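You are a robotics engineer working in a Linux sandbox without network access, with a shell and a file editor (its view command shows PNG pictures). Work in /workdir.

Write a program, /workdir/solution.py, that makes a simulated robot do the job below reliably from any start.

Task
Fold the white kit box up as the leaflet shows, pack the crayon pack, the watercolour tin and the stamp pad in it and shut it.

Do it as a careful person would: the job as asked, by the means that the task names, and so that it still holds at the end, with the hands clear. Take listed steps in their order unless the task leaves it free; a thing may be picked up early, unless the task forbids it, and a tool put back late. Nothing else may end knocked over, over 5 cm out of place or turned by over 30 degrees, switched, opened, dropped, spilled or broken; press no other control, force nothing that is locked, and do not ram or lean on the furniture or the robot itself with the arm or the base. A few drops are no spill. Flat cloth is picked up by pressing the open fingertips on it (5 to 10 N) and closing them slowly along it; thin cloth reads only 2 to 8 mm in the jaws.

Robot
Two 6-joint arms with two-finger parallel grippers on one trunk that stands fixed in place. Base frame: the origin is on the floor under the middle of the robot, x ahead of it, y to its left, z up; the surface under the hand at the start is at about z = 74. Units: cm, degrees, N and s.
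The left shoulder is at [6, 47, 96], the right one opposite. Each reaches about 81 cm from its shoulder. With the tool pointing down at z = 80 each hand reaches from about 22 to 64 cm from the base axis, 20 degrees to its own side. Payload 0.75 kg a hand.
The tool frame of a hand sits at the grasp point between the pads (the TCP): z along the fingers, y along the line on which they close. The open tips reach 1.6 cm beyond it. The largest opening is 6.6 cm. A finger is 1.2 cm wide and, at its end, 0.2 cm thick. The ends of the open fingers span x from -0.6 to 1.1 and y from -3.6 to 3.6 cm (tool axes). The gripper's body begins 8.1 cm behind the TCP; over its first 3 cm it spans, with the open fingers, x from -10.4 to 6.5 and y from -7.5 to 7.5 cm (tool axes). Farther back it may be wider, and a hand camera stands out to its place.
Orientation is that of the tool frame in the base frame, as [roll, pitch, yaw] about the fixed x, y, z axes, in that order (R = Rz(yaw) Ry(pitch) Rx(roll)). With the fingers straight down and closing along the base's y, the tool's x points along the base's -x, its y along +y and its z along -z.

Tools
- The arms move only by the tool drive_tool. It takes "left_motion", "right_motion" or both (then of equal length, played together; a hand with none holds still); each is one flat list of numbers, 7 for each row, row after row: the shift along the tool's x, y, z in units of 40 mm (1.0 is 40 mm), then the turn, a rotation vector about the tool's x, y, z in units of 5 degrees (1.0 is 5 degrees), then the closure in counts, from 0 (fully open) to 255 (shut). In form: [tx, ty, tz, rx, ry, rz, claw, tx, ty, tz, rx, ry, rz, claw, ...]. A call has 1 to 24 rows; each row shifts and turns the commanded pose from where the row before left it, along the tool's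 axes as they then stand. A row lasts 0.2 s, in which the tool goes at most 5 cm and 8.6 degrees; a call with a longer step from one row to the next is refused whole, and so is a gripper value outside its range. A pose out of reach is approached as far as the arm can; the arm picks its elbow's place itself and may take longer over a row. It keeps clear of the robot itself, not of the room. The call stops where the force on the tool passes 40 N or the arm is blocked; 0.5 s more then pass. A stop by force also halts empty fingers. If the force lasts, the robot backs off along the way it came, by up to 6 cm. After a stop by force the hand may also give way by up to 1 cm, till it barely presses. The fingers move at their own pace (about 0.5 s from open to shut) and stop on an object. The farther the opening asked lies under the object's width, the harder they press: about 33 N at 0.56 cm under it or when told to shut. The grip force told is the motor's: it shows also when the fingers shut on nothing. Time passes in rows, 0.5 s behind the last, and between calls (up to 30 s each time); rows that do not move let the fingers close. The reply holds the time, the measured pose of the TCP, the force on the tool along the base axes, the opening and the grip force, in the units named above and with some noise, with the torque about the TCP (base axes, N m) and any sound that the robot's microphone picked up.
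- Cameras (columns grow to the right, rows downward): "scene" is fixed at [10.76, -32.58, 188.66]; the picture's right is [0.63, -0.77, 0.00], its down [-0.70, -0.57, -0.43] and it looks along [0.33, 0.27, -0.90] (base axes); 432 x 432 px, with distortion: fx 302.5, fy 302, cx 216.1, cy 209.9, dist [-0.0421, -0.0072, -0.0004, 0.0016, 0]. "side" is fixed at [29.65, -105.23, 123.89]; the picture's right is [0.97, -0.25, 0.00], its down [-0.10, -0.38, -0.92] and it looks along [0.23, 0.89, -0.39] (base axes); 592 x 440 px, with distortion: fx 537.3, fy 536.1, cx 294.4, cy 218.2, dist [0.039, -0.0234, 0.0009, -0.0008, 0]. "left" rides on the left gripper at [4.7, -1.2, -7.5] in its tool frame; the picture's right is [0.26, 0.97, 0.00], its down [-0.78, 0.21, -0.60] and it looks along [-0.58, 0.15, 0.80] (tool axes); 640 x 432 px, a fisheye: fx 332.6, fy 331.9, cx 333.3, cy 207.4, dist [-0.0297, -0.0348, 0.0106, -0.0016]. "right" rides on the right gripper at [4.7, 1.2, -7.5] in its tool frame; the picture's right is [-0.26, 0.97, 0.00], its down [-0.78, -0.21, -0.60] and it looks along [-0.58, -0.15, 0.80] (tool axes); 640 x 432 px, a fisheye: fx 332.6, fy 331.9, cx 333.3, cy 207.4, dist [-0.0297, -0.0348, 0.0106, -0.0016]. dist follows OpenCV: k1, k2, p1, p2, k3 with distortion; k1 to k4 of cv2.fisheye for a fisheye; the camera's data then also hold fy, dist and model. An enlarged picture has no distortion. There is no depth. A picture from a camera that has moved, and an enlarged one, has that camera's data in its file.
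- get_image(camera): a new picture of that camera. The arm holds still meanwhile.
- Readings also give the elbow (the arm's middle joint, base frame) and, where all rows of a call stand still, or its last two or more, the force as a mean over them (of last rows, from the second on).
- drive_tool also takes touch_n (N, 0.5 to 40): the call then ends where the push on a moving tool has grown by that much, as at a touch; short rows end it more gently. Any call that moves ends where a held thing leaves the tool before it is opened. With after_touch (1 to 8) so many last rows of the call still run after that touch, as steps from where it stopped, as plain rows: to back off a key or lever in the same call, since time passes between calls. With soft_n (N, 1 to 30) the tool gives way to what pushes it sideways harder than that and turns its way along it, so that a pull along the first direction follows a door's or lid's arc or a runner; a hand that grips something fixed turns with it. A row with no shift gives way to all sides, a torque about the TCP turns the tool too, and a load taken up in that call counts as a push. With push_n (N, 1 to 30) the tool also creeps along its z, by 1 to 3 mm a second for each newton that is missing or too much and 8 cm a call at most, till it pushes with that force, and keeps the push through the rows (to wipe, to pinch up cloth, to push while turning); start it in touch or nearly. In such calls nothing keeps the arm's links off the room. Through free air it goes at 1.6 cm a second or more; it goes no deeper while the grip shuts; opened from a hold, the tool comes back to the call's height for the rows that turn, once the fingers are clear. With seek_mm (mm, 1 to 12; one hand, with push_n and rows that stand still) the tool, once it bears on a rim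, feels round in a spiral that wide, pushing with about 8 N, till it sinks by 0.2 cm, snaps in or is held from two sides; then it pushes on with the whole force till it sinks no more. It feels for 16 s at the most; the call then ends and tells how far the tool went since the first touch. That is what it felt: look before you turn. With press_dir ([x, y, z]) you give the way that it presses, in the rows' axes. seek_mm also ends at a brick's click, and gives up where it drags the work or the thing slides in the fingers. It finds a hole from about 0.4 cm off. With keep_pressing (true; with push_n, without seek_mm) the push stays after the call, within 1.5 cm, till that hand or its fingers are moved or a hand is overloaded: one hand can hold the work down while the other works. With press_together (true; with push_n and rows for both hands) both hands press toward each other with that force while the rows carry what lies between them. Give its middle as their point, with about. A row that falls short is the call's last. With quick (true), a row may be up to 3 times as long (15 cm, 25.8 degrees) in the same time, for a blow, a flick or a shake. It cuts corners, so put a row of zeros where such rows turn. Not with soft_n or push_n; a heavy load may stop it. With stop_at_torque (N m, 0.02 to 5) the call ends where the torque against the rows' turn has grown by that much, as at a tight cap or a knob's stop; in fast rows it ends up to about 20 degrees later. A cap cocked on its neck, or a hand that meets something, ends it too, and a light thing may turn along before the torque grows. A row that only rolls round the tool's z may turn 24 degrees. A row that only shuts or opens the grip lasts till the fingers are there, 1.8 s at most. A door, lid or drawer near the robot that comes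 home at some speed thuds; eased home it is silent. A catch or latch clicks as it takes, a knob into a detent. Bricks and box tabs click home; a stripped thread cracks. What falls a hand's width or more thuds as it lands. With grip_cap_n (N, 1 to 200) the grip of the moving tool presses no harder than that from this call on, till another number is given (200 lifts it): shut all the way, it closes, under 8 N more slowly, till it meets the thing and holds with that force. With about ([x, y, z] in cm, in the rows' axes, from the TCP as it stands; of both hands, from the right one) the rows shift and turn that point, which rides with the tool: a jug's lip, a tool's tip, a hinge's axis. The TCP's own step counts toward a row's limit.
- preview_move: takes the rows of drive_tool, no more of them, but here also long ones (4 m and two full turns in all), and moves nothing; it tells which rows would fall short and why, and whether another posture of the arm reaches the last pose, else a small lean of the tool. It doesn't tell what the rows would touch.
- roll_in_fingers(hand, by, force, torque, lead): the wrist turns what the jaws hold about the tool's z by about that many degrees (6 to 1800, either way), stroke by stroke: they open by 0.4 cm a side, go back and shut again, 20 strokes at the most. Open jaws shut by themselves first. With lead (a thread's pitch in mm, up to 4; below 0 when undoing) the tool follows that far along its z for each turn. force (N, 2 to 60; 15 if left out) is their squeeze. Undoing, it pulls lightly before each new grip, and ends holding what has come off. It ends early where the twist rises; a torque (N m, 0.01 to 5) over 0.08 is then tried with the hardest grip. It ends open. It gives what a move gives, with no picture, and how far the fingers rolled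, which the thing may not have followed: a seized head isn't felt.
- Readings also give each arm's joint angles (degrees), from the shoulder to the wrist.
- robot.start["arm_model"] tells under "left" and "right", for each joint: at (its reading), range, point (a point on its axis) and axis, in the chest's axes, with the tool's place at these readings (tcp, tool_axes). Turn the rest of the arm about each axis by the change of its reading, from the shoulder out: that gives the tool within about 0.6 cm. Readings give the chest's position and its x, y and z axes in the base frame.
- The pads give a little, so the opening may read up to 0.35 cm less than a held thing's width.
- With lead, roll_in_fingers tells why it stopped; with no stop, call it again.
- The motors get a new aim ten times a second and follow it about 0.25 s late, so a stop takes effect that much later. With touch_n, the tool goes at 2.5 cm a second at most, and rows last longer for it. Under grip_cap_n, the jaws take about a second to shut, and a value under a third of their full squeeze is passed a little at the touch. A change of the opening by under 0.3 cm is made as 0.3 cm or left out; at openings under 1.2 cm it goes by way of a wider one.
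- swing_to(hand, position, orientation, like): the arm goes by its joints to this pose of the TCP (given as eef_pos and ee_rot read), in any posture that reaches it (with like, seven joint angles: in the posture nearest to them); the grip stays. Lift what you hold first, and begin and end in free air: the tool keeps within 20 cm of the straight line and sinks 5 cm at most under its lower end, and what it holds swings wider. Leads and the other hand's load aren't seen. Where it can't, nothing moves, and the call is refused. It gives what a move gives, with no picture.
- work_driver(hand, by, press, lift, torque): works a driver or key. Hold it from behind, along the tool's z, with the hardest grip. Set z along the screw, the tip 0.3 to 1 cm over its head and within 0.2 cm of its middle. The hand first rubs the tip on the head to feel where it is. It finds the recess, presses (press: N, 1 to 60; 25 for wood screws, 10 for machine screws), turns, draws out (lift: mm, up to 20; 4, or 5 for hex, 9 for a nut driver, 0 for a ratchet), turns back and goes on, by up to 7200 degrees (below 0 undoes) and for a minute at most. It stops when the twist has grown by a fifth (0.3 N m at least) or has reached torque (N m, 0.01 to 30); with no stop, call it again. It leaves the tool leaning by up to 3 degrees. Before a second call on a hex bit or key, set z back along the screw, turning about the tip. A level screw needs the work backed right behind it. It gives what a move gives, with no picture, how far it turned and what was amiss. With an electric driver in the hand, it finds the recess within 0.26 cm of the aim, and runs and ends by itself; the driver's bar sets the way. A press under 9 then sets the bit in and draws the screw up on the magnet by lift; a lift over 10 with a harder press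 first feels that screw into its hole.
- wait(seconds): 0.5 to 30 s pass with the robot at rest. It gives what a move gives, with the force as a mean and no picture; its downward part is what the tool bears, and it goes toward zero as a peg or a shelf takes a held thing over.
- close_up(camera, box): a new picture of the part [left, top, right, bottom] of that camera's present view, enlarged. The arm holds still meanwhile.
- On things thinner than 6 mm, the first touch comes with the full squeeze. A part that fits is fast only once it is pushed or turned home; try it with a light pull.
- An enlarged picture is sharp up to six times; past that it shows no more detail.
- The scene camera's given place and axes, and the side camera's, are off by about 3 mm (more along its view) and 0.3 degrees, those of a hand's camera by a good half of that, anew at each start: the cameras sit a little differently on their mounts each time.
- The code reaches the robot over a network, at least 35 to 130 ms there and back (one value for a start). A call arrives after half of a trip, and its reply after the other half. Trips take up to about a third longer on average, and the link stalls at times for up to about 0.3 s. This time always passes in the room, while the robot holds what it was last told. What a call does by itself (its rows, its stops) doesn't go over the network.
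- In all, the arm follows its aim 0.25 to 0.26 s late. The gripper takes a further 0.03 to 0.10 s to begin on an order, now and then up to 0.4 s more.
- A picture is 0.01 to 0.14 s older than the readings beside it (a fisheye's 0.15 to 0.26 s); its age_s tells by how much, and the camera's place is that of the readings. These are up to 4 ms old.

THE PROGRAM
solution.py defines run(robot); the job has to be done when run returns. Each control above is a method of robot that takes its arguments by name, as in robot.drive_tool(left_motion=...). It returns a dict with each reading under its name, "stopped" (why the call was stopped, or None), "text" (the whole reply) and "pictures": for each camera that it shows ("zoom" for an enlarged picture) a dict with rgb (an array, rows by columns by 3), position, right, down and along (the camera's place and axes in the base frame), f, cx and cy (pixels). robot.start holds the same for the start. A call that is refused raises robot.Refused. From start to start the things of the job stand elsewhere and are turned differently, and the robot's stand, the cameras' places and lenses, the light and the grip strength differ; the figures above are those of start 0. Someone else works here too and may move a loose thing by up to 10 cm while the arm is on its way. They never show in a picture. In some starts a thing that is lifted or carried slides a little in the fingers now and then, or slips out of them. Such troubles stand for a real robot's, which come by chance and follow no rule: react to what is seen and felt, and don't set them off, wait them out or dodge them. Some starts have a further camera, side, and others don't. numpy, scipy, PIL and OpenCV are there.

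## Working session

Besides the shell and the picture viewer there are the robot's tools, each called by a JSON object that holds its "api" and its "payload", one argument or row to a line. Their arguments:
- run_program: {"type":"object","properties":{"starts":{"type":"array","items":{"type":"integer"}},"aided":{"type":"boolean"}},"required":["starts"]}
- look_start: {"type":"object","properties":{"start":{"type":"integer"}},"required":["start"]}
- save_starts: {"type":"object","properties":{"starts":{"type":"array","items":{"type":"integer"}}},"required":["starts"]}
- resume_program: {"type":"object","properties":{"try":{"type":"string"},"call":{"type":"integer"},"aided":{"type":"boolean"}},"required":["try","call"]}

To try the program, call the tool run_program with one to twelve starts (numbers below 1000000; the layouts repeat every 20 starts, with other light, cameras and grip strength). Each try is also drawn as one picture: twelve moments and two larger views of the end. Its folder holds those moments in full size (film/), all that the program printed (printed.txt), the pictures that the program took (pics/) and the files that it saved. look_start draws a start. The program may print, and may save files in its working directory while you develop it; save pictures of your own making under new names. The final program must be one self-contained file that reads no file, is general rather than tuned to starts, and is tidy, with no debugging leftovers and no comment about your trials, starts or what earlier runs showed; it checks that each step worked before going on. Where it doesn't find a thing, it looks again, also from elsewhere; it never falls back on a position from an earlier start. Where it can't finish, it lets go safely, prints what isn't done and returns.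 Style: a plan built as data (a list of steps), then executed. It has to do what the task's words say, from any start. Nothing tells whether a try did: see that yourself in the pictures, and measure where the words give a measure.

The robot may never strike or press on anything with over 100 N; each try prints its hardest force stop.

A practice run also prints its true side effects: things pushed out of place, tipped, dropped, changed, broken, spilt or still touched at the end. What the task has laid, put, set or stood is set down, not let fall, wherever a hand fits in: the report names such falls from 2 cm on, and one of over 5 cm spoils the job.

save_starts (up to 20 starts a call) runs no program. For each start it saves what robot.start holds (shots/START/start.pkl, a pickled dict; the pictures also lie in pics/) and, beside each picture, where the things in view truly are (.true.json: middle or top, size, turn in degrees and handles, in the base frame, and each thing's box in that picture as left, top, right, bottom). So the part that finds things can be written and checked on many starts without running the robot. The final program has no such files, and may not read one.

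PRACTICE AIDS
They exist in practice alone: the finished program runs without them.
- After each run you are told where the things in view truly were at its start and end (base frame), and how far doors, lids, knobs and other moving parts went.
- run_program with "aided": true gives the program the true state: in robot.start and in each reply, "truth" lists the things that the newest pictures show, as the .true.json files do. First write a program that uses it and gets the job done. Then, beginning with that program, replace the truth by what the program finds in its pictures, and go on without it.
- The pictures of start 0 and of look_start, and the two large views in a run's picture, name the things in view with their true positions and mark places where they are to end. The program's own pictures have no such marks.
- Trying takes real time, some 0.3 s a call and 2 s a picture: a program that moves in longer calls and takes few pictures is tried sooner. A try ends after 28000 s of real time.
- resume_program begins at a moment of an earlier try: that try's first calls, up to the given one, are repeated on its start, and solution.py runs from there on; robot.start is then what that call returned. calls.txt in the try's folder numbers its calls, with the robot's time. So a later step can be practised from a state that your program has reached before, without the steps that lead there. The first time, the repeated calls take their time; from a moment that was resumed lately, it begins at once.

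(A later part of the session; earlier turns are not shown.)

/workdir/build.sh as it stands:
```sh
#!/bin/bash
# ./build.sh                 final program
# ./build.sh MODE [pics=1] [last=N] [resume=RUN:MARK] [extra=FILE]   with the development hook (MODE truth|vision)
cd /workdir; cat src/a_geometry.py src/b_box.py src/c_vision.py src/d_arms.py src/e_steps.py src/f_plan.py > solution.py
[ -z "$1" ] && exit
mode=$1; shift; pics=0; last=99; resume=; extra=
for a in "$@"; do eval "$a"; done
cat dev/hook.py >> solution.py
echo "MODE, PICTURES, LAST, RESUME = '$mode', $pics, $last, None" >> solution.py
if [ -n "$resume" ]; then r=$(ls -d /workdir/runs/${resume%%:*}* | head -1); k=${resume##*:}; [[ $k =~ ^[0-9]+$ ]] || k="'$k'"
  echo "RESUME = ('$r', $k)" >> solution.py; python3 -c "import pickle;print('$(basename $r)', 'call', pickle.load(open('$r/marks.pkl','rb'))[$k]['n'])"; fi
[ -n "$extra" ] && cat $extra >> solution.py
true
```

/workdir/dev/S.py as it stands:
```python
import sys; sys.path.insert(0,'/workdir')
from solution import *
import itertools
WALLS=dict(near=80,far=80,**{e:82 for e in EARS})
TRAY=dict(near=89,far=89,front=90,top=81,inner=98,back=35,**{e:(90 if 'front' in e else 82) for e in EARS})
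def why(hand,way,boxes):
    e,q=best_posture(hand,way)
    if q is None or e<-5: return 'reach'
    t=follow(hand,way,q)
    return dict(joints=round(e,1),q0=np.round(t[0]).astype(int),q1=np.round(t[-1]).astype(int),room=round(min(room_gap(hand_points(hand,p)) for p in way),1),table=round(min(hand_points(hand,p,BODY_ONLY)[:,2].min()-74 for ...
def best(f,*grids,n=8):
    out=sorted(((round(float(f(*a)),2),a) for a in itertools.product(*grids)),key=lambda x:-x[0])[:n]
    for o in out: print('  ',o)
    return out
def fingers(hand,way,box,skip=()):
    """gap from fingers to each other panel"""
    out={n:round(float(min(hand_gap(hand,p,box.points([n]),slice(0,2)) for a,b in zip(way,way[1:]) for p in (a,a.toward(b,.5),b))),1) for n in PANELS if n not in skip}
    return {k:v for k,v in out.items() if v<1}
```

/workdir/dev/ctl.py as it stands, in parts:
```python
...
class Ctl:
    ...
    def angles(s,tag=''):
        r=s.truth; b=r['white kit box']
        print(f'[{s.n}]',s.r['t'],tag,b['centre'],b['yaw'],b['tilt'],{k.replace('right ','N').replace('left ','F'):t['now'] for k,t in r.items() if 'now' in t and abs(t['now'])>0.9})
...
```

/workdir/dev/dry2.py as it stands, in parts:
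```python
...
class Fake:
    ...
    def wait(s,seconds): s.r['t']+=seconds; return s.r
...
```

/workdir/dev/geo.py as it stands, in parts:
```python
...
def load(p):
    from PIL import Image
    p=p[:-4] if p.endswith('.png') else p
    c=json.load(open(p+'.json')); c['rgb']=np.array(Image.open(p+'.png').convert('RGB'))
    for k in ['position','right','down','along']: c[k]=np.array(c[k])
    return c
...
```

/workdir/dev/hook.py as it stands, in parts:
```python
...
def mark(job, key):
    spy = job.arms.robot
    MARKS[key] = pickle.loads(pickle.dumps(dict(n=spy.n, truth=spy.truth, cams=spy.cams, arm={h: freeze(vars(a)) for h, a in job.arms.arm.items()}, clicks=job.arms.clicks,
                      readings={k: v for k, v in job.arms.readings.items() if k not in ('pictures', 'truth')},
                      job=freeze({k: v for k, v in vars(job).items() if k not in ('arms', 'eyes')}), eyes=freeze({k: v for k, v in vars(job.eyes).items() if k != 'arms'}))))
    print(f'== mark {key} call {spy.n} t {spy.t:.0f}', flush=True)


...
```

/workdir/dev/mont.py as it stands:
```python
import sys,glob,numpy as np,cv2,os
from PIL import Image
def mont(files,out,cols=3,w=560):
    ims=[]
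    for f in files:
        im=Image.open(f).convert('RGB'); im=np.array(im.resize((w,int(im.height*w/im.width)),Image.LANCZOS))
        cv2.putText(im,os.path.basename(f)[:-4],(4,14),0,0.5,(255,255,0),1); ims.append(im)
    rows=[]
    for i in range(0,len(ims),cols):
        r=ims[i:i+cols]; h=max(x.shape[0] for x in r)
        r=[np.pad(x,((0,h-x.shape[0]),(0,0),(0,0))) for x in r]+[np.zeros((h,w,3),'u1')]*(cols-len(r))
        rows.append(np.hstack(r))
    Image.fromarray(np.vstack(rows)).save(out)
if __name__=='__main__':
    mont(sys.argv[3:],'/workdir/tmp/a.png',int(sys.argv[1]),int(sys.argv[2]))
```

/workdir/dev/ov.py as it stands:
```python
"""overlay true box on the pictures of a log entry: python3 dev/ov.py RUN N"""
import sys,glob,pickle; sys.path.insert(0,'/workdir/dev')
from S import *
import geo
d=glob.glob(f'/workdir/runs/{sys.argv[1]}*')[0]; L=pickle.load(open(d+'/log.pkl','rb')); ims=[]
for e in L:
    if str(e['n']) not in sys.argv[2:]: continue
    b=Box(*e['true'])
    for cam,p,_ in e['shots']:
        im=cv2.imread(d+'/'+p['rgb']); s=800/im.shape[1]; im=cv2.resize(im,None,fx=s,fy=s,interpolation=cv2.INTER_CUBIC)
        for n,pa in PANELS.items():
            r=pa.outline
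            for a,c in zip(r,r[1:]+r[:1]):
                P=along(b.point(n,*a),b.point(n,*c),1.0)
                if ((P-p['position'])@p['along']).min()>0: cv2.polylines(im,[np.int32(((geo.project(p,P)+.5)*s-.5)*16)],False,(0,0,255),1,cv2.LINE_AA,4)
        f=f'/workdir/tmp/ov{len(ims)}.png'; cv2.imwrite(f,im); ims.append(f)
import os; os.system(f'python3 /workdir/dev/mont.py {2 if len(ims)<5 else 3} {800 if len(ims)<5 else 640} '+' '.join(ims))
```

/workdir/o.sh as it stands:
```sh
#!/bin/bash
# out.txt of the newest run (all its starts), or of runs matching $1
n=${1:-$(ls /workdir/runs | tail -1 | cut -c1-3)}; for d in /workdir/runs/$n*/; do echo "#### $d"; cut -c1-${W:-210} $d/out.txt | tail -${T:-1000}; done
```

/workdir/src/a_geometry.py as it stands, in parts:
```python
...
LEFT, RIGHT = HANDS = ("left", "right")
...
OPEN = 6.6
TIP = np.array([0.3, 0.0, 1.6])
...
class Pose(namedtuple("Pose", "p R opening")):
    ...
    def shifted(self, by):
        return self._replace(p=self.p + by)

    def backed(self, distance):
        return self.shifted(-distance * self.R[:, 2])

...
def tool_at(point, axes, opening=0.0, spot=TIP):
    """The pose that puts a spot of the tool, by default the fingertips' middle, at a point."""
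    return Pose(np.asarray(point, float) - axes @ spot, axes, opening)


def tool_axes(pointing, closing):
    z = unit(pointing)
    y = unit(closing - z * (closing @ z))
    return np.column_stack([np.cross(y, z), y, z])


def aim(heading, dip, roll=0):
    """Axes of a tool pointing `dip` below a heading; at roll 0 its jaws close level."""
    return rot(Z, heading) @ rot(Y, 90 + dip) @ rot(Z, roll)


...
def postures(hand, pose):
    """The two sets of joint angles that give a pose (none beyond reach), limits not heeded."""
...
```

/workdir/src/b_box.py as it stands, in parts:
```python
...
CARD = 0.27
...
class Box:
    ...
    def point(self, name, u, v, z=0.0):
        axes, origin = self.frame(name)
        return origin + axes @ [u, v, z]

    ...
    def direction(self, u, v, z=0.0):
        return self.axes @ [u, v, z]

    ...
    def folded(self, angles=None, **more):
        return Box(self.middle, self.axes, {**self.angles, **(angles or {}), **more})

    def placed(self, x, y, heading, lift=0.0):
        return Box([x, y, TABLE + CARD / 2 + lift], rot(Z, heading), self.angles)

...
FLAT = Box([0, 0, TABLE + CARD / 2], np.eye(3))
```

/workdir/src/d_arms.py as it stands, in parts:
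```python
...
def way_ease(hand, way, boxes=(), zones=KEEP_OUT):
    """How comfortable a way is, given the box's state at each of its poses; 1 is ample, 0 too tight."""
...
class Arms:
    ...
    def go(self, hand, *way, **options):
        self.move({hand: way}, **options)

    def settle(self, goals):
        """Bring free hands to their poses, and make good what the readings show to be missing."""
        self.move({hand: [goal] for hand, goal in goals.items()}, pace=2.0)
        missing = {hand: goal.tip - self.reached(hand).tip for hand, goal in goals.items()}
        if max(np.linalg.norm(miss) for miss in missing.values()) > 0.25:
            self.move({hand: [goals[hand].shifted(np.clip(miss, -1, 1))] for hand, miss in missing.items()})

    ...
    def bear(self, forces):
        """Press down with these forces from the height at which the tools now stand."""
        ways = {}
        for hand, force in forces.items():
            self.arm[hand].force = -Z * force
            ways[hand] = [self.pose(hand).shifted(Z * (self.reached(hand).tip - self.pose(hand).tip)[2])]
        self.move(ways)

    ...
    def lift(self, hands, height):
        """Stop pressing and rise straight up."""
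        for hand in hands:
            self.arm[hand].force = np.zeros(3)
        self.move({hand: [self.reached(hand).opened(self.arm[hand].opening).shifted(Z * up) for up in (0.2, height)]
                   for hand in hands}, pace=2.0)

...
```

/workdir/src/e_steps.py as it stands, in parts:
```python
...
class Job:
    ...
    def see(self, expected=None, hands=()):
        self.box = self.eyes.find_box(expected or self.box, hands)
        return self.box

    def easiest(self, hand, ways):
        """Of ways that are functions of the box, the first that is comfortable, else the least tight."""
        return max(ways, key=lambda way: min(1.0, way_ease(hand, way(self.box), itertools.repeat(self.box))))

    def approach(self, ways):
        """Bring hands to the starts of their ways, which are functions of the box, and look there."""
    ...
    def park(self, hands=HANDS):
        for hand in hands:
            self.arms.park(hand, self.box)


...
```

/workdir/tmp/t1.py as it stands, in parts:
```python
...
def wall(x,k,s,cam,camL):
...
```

```bash
cd /workdir; python3 - <<'E'
import sys,pickle; sys.path.insert(0,'dev')
from S import *
def fork(box, dip, v, z, roll, opening=OPEN):
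    axes = aim(box.heading + 90, dip, roll)
    return tool_at(box(0, v, z), axes, opening, TIP - Y * np.sign(axes[2, 1]) * opening / 2)
b=FLAT.placed(38.3,-4.9,-4)
for d in (24,40,52,64,72): print(d,np.round(postures(RIGHT,fork(b,d,-8.35,3.4,90))[0]))
for r in ('080','081'):
  for e in pickle.load(open(f'runs/{r}_start4/log.pkl','rb')):
    if e['n'] in (705,720,725,732,742): print(e['n'],np.round(e['joints']['right'],1),e['readings']['right_force'],e['readings']['right_moment'])
E
python3 dev/ov.py 080 720 725
```

```text
24 [ 27.  36. 121. 109.  56. -66.]
40 [ 32.  30. 117.  92.  38. -44.]
52 [ 36.  28. 112.  67.  31. -16.]
64 [ 41.  30. 104.  35.  32.  17.]
72 [44. 32. 98. 20. 38. 33.]
705 [ 20.5  35.4 124.4 105.1  60.8 -69.1] [-4.4, -3.3, 4.4] [0.17, 0.04, 0.11]
720 [ 34.5  27.4 113.8  75.9  32.7 -26.4] [-2.0, -5.7, -1.2] [0.25, 0.16, 0.14]
725 [ 34.9  27.1 113.4  75.6  32.5 -26.1] [-1.4, -1.4, -1.0] [0.12, 0.07, 0.1]
732 [ 34.9  27.  113.3  75.8  32.5 -26.3] [-0.2, -1.2, -0.9] [0.08, 0.09, 0.1]
742 [ 35.   27.  113.3  75.7  32.5 -26.2] [0.0, -1.7, -0.5] [0.03, 0.03, 0.07]
705 [ 31.7  29.5 117.1  92.   38.3 -44. ] [-2.1, -6.8, -3.8] [0.09, 0.14, 0.03]
```

View /workdir/tmp/a.png

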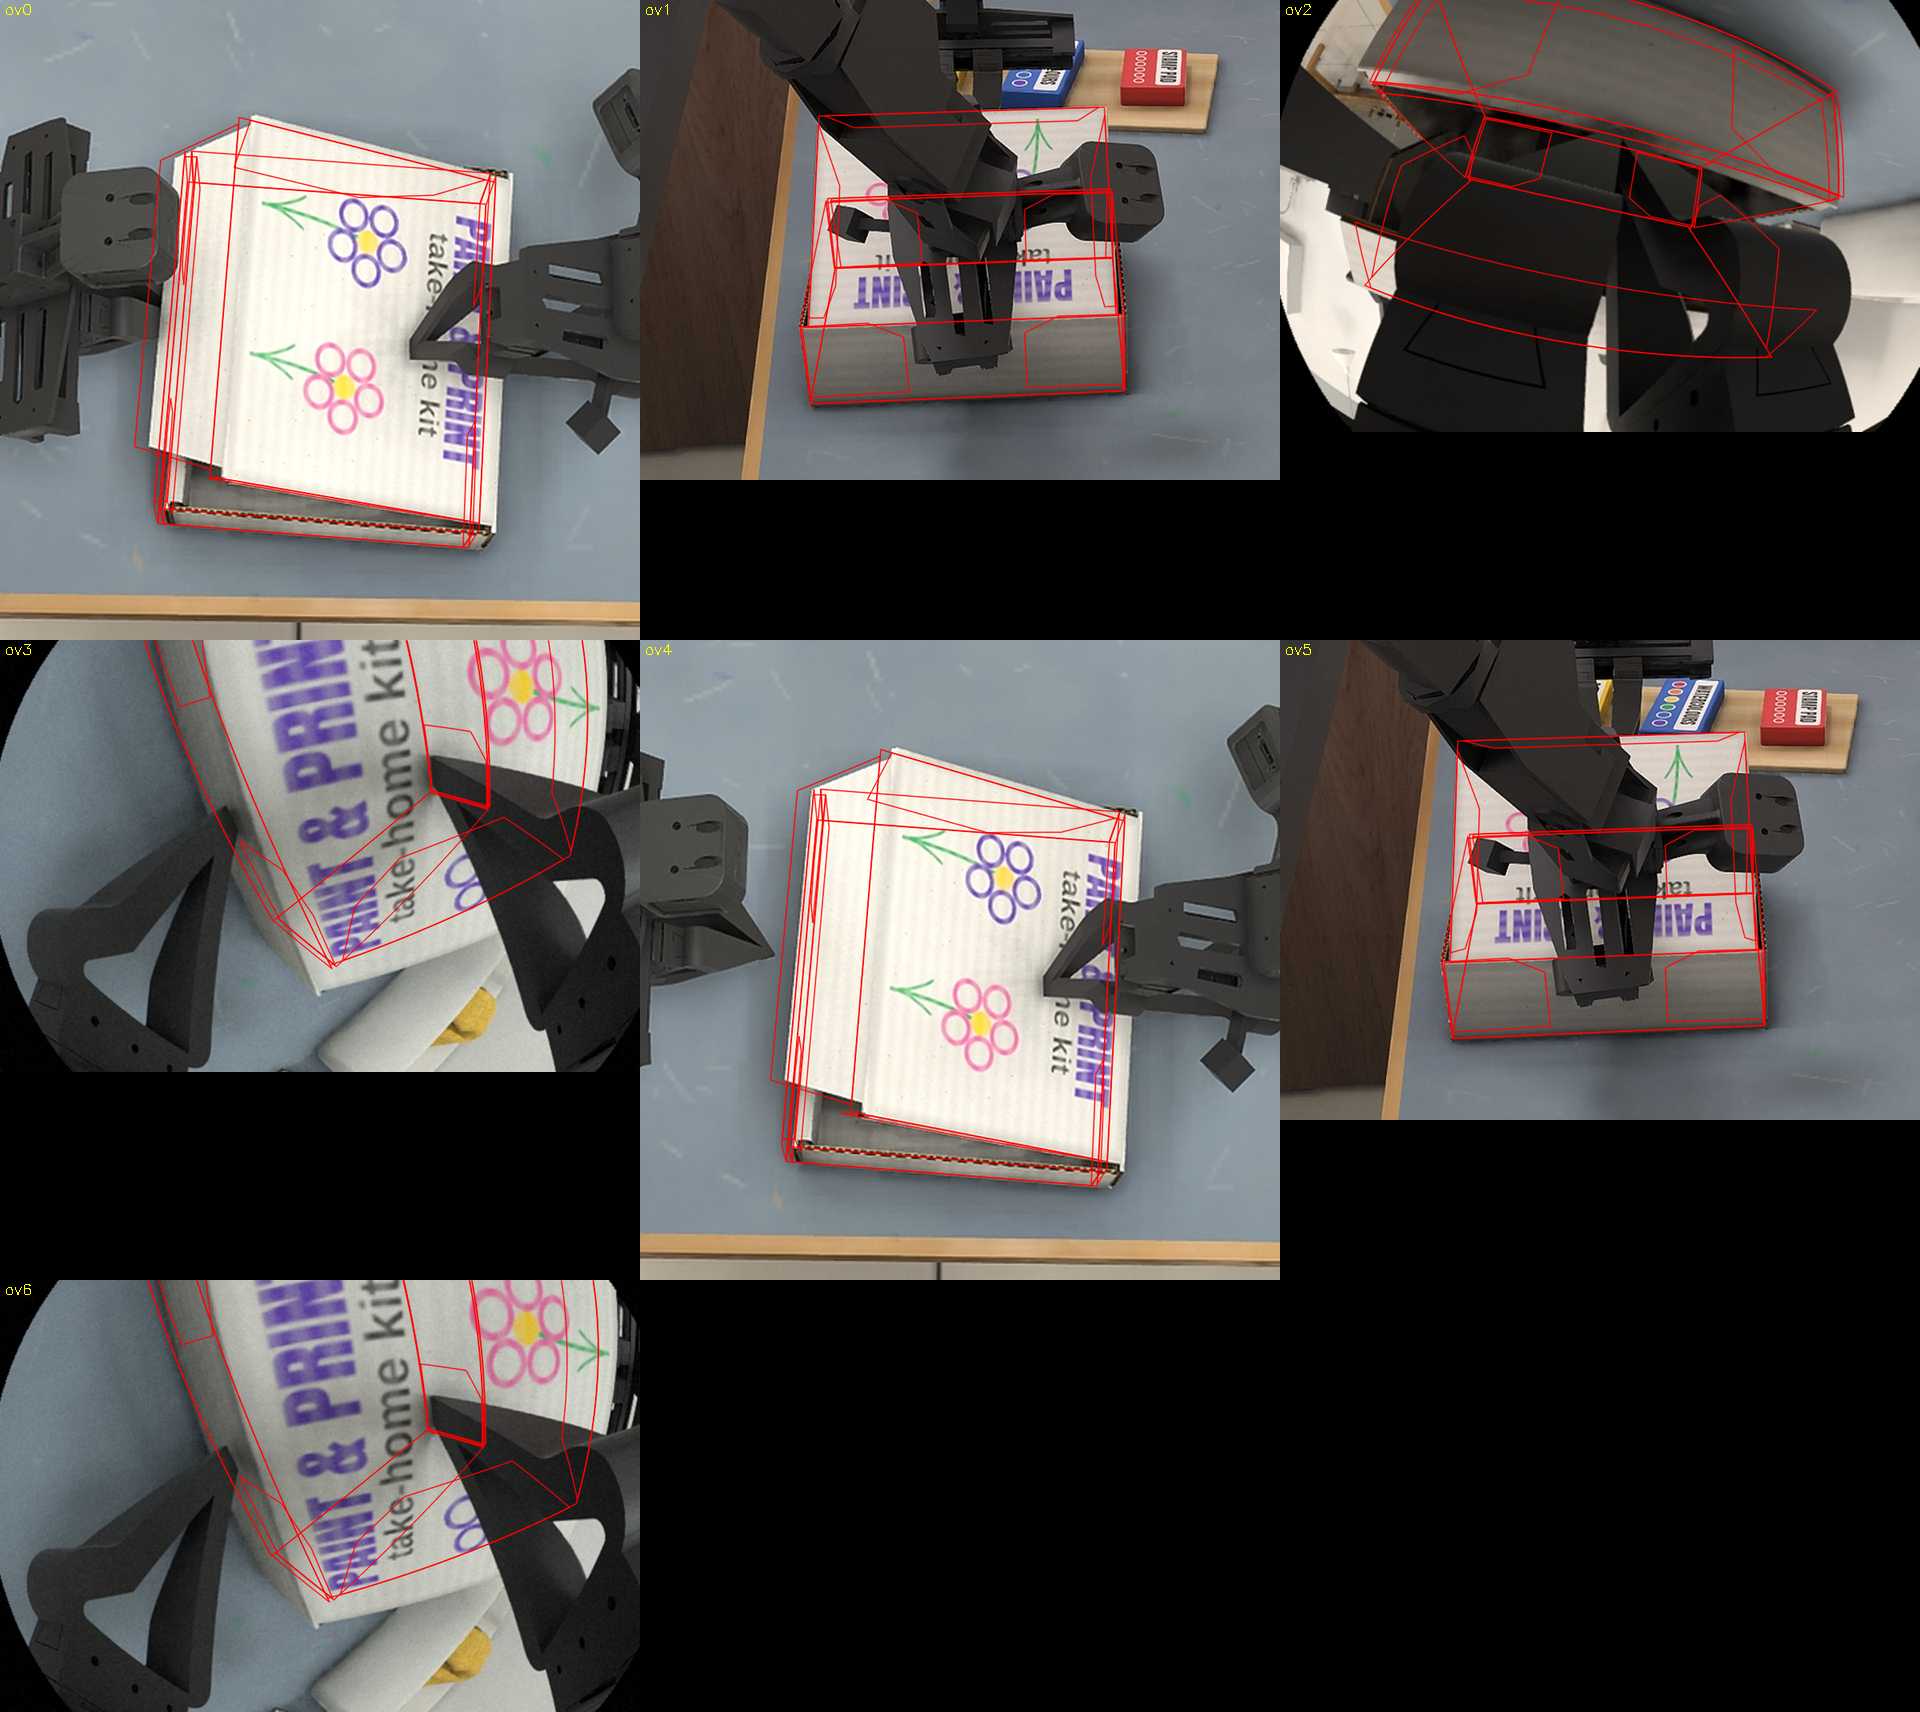

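```bash
cd /workdir
cat > tmp/x3.py <<'E'

def fork(box, upper, lower, roll):
    """The pose with one fingertip at each of two points of the box's middle plane; the hand is above their line."""
    across, span = box.direction(1, 0), np.linalg.norm(upper - lower)
    pointing = np.cross(across, upper - lower); pointing *= -np.sign(pointing[2])
    return tool_at((upper + lower) / 2, tool_axes(pointing, (upper - lower) * roll), span)

def shut(job):
    arms = job.arms
    def pushes(roll):
        def at(box, v, z, dip): return fork(box, box(0, v, z) + box.direction(0, np.sin(np.radians(dip)), np.cos(np.radians(dip))) * OPEN, box(0, v, z), roll)
        return lambda box: [at(box, *stage) for stage in ((-24, 3.6, 24), (-12, 3.5, 23), (-8.5, 3.9, 24), (-8.5, 3.9, 42))]
    push = job.easiest(RIGHT, [pushes(1), pushes(-1)])
    job.approach({RIGHT: push})
    arms.go(RIGHT, *push(job.box)[1:], pace=1.2); job.see()
    arms.lift([LEFT], 1.0); arms.go(LEFT, arms.pose(LEFT).shifted(job.box.direction(0, 5)))
    job.see(job.box.folded(back=89, lid=58))
    def tucks(roll):
        def way(box):
            def top(lid): return box.folded(lid=lid + 90 - box.angles['back']).point('lid', 0, -27.4, -CARD / 2)
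            def side(lid, flap): return box.folded(lid=lid + 90 - box.angles['back'], flap=flap).point('flap', 0, -31.2, -CARD / 2)
            now = box.angles['back'] + box.angles['lid'] - 90
            first = fork(box, top(now), side(now, 100), roll)
            return [first.backed(5).shifted(Z * 0.8), first.backed(2).shifted(Z * 0.5), first, fork(box, top(68), side(68, 104), roll), fork(box, top(74), side(74, 104), roll), fork(box, top(79), side(79, 99), roll),
                    fork(box, top(80), box(0, 9.0, 6.0), roll), fork(box, top(85), box(0, 9.1, 4.3), roll), fork(box, top(91), box(0, 8.4, 2.8), roll)]
        return way
    tuck = job.easiest(LEFT, [tucks(1), tucks(-1)]); print(way_ease(LEFT, tuck(job.box)))
    job.approach({LEFT: tuck}); way = tuck(job.box)
    arms.settle({LEFT: way[1]})
    for pose in way[2:]:
        arms.go(LEFT, pose, pace=0.7); job.see()
    arms.go(RIGHT, arms.pose(RIGHT).shifted(job.box.direction(0, 0.5))); job.see()
    arms.bear({LEFT: 8})
    arms.wait(2); job.see(); print('clicks', arms.clicks)
    mark(job, 'pressed')
    arms.go(RIGHT, arms.pose(RIGHT).backed(6)); job.see()
    arms.arm[LEFT].force = 0 * Z
    arms.go(LEFT, arms.pose(LEFT).backed(6)); job.see()
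    arms.wait(10); job.park(); job.see(); arms.wait(30); job.see()

def extra(job):
    shut(job)
E
./build.sh truth pics=1 last=13 resume=080_start4:raised extra=tmp/x3.py; python3 dev/dry2.py 4
```

```text
080_start4 call 694
1.05
clicks 2
END [38.3 -4.9 74.1] th -4 up [0. 0.] front=90 top=78 inner=101 back=89 lid=58 flap=64 near=89 NFE=90 NBE=92 NW=100 far=90 FFE=90 FBE=91 FW=102 real 1
```

{"api": "resume_program", "payload": {
  "try": "080_start4",
  "call": 694,
  "aided": true
}}

```text
start 4: the program ran to its end; ended at 896 s after 25 calls; force stops 0; side effects: kit box lid is still touched; picture: runs/082_start4/film.png
truly, at the start (base frame, cm): white kit box middle [39.1, -1.5, 74.1], turned -159.0 degrees; crayon pack middle [36.7, 34.2, 75.4], turned -100.0 degrees; white kit box inside top [39.1, -1.6, 74.3], turned -159.0 degrees; watercolour tin middle [45.7, 32.1, 75.4], turned -105.0 degrees; stamp pad middle [54.6, 29.9, 75.5], turned -99.0 degrees; white kit box right front ear middle [24.0, 4.3, 74.1], turned to -0.0 degrees (shut 90.0, open 0.0); white kit box right side middle [27.8, -5.8, 74.1], turned to 0.0 degrees (shut 90.0, open 0.0); white kit box front wall middle [35.2, 8.6, 74.1], turned to -0.0 degrees (shut 90.0, open 0.0); white kit box wall top middle [34.2, 11.4, 74.1], turned to -0.0 degrees (shut 90.0, open 0.0); white kit box inner wall middle [33.1, 14.2, 74.1], turned to -0.0 degrees (shut 90.0, open 0.0); white kit box right back ear middle [31.6, -15.8, 74.1], turned to 0.0 degrees (shut 90.0, open 0.0); white kit box back wall middle [42.9, -11.6, 74.1], turned to -0.0 degrees (shut 90.0, open 0.0); white kit box left front ear middle [46.5, 12.9, 74.1], turned to -0.0 degrees (shut 90.0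, open 0.0); white kit box left side middle [50.3, 2.8, 74.1], turned to 0.0 degrees (shut 90.0, open 0.0); goods board middle [45.7, 32.1, 74.3], turned -103.0 degrees; white kit box left back ear middle [54.2, -7.2, 74.1], turned to 0.0 degrees (shut 90.0, open 0.0)
truly, at the end (base frame, cm): white kit box middle [38.9, 2.3, 74.2], turned 176.0 degrees; crayon pack middle [36.7, 34.2, 75.4], turned -100.0 degrees; white kit box inside top [38.9, 2.1, 74.3], turned 176.0 degrees; watercolour tin middle [45.7, 32.1, 75.4], turned -105.0 degrees; stamp pad middle [54.6, 29.9, 75.5], turned -99.0 degrees; white kit box lid middle [38.2, -7.6, 86.5], turned to 33.7 degrees (shut 90.0, open 0.0); white kit box back wall middle [38.2, -7.1, 76.5], turned to 61.9 degrees (shut 90.0, open 0.0); white kit box lid flap middle [38.4, -4.8, 94.8], turned to 63.6 degrees (shut 90.0, open 0.0); white kit box right back ear middle [31.8, -5.0, 76.8], turned to 90.7 degrees (shut 90.0, open 0.0); white kit box right lid wing middle [29.7, -4.9, 86.6], turned to 100.0 degrees (shut 90.0, open 0.0); white kit box left back ear middle [44.8, -6.0, 76.8], turned to 90.8 degrees (shut 90.0, open 0.0); white kit box left lid wing middle [46.8, -6.2, 86.6], turned to 102.0 degrees (shut 90.0, open 0.0); white kit box wall top middle [39.5, 10.1, 79.5], turned to 78.3 degrees (shut 90.0, open 0.0); white kit box right side middle [29.5, 3.0, 76.8], turned to 89.2 degrees (shut 90.0, open 0.0); white kit box left side middle [48.3, 1.6, 76.8], turned to 89.7 degrees (shut 90.0, open 0.0); white kit box inner wall middle [39.5, 9.7, 77.0], turned to 100.7 degrees (shut 90.0, open 0.0)
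truly, parts that move: white kit box right front ear turns from 90 (shut) to 0 (open) degrees: -0 at the start, -0 to -0 on the way, -0 at the end; white kit box right side turns from 90 (shut) to 0 (open) degrees: 0 at the start, 0 to 89.3 on the way, 89.2 at the end; white kit box front wall turns from 90 (shut) to 0 (open) degrees: -0 at the start, -0 to 90.1 on the way, 89.6 at the end; white kit box wall top turns from 90 (shut) to 0 (open) degrees: -0 at the start, -0 to 78.4 on the way, 78.3 at the end; white kit box inner wall turns from 90 (shut) to 0 (open) degrees: -0 at the start, -0 to 100.7 on the way, 100.7 at the end; white kit box right back ear turns from 90 (shut) to 0 (open) degrees: 0 at the start, 0 to 90.7 on the way, 90.7 at the end; white kit box back wall turns from 90 (shut) to 0 (open) degrees: -0 at the start, -0 to 90.5 on the way, 61.9 at the end; white kit box left front ear turns from 90 (shut) to 0 (open) degrees: -0 at the start, -0 to 89.6 on the way, 89.6 at the end
```

```bash
cd /workdir; ./o.sh
```

```text
#### /workdir/runs/082_start4/
[700] 871s approach: [38.3 -4.9 74.1] th -4 up [0. 0.] front=90 top=78 inner=101 back=39 lid=22 flap=64 near=89 NFE=90 NBE=91 NW=100 far=90 FFE=90 FBE=91 FW=102 | L [-0.2  7.7  5.9] e[-0.2  0.1 -0.1] F[ 1  1 22
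[706] 877s shut: [38.3 -4.9 74.2] th -4 up [-0. -0.] back=90 lid=55 | L [-0.2  7.6  5.9] e[-0.2  0.1 -0.1] F[ 0  1 23] w0.0 | R [ 0.3 -6.5  6.5] e[ 0.3 -0.2  0.2] F[-1 -4 -4] w6.59
[711] 880s shut: [38.3 -4.1 74.1] th -4 up [-0.  0.] back=88 lid=52 | R [ 0.3 -6.9  6.8] e[0.2 0.1 0.5] F[-1 -1 -4] w6.59
1.05
[719] 896s approach: [38.9  2.1 74.1] th -5 up [ 0. -0.] back=63 lid=34 | R [  0.4 -13.    7.2] e[0.4 0.3 0.9] F[ 2  1 -3] w6.59
Traceback (most recent call last):
  File "solution.py", line 1358, in extra
    shut(job)
    ~~~~^^^^^
  File "solution.py", line 1344, in shut
    job.approach({LEFT: tuck}); way = tuck(job.box)
    ~~~~~~~~~~~~^^^^^^^^^^^^^^
  File "solution.py", line 660, in approach
    self.arms.travel(hand, way[0], self.box, best_posture(hand, way)[1])
    ~~~~~~~~~~~~~~~~^^^^^^^^^^^^^^^^^^^^^^^^^^^^^^^^^^^^^^^^^^^^^^^^^^^^
  File "solution.py", line 570, in travel
    raise Setback("a pose is out of reach")
<run_path>.Setback: a pose is out of reach
    {'hand': 'left', 'q': None} 
```

```bash
cd /workdir; ls; wc -l src/*
```

```text
build.sh
dev
m.sh
o.sh
pics
runs
shots
solution.py
src
start0
tmp
v.sh
  222 src/a_geometry.py
  119 src/b_box.py
    0 src/c_vision.py
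  259 src/d_arms.py
  453 src/e_steps.py
   84 src/f_plan.py
 1137 total
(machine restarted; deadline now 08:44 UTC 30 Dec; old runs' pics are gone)
Run 064: Nw pinch-fold 117 -> 66; nutcracker 152 -> rest only 69 (!).
Run 065: after restart the open-loop replay DIVERGED (no latch); old resume points useless. Replay of 350 calls took 15 min real.
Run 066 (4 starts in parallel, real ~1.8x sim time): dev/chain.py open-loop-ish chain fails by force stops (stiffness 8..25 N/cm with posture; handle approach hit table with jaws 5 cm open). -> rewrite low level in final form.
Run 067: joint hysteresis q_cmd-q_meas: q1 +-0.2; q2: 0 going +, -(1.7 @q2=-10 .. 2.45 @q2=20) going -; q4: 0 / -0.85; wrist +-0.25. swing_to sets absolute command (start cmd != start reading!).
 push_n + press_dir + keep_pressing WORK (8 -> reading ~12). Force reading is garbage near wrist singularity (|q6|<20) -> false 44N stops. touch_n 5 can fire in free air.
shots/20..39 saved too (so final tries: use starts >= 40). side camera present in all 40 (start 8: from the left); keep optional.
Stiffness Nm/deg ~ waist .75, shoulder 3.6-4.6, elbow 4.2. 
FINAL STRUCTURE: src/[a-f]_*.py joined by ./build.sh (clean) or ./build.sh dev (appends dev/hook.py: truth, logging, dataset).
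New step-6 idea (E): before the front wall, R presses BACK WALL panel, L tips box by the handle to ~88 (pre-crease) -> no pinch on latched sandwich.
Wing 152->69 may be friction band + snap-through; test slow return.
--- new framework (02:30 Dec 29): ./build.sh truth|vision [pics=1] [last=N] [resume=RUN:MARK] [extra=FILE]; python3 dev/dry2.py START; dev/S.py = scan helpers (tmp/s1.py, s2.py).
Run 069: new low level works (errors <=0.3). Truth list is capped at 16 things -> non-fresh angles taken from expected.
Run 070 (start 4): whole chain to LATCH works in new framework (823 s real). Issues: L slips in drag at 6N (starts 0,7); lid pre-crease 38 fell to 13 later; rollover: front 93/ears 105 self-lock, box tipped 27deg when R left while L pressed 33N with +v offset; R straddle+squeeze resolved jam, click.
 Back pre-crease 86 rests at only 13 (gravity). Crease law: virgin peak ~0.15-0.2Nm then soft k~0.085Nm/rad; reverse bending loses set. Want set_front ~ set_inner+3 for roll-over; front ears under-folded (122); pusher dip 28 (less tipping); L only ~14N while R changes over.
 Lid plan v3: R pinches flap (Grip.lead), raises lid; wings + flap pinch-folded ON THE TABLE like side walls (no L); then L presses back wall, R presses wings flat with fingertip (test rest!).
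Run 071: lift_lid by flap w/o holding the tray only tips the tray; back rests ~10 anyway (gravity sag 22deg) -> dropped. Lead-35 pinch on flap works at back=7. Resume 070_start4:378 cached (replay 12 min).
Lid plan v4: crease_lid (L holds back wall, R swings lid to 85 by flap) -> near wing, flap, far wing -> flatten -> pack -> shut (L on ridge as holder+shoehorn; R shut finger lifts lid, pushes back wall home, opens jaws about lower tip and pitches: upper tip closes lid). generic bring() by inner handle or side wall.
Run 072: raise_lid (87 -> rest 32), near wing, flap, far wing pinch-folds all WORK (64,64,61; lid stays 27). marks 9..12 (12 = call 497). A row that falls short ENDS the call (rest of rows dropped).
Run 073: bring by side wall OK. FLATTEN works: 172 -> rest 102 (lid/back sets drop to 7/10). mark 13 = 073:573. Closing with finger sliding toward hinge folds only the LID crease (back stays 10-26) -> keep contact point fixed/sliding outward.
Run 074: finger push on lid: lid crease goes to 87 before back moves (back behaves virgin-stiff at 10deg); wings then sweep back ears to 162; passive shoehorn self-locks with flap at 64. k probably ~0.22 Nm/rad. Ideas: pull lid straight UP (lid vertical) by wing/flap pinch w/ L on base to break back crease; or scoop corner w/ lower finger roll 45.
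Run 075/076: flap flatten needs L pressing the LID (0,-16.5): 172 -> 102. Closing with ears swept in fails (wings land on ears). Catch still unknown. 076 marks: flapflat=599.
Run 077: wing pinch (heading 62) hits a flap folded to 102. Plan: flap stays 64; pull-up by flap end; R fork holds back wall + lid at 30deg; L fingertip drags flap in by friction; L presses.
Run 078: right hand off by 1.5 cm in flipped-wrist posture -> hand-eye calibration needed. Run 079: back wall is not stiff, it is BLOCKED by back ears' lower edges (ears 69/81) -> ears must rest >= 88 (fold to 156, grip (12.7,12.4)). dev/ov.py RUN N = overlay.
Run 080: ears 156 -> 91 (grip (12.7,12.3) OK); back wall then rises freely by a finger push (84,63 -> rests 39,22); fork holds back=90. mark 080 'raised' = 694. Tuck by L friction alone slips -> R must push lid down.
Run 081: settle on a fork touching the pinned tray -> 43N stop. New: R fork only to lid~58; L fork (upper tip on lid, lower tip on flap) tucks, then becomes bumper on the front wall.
```

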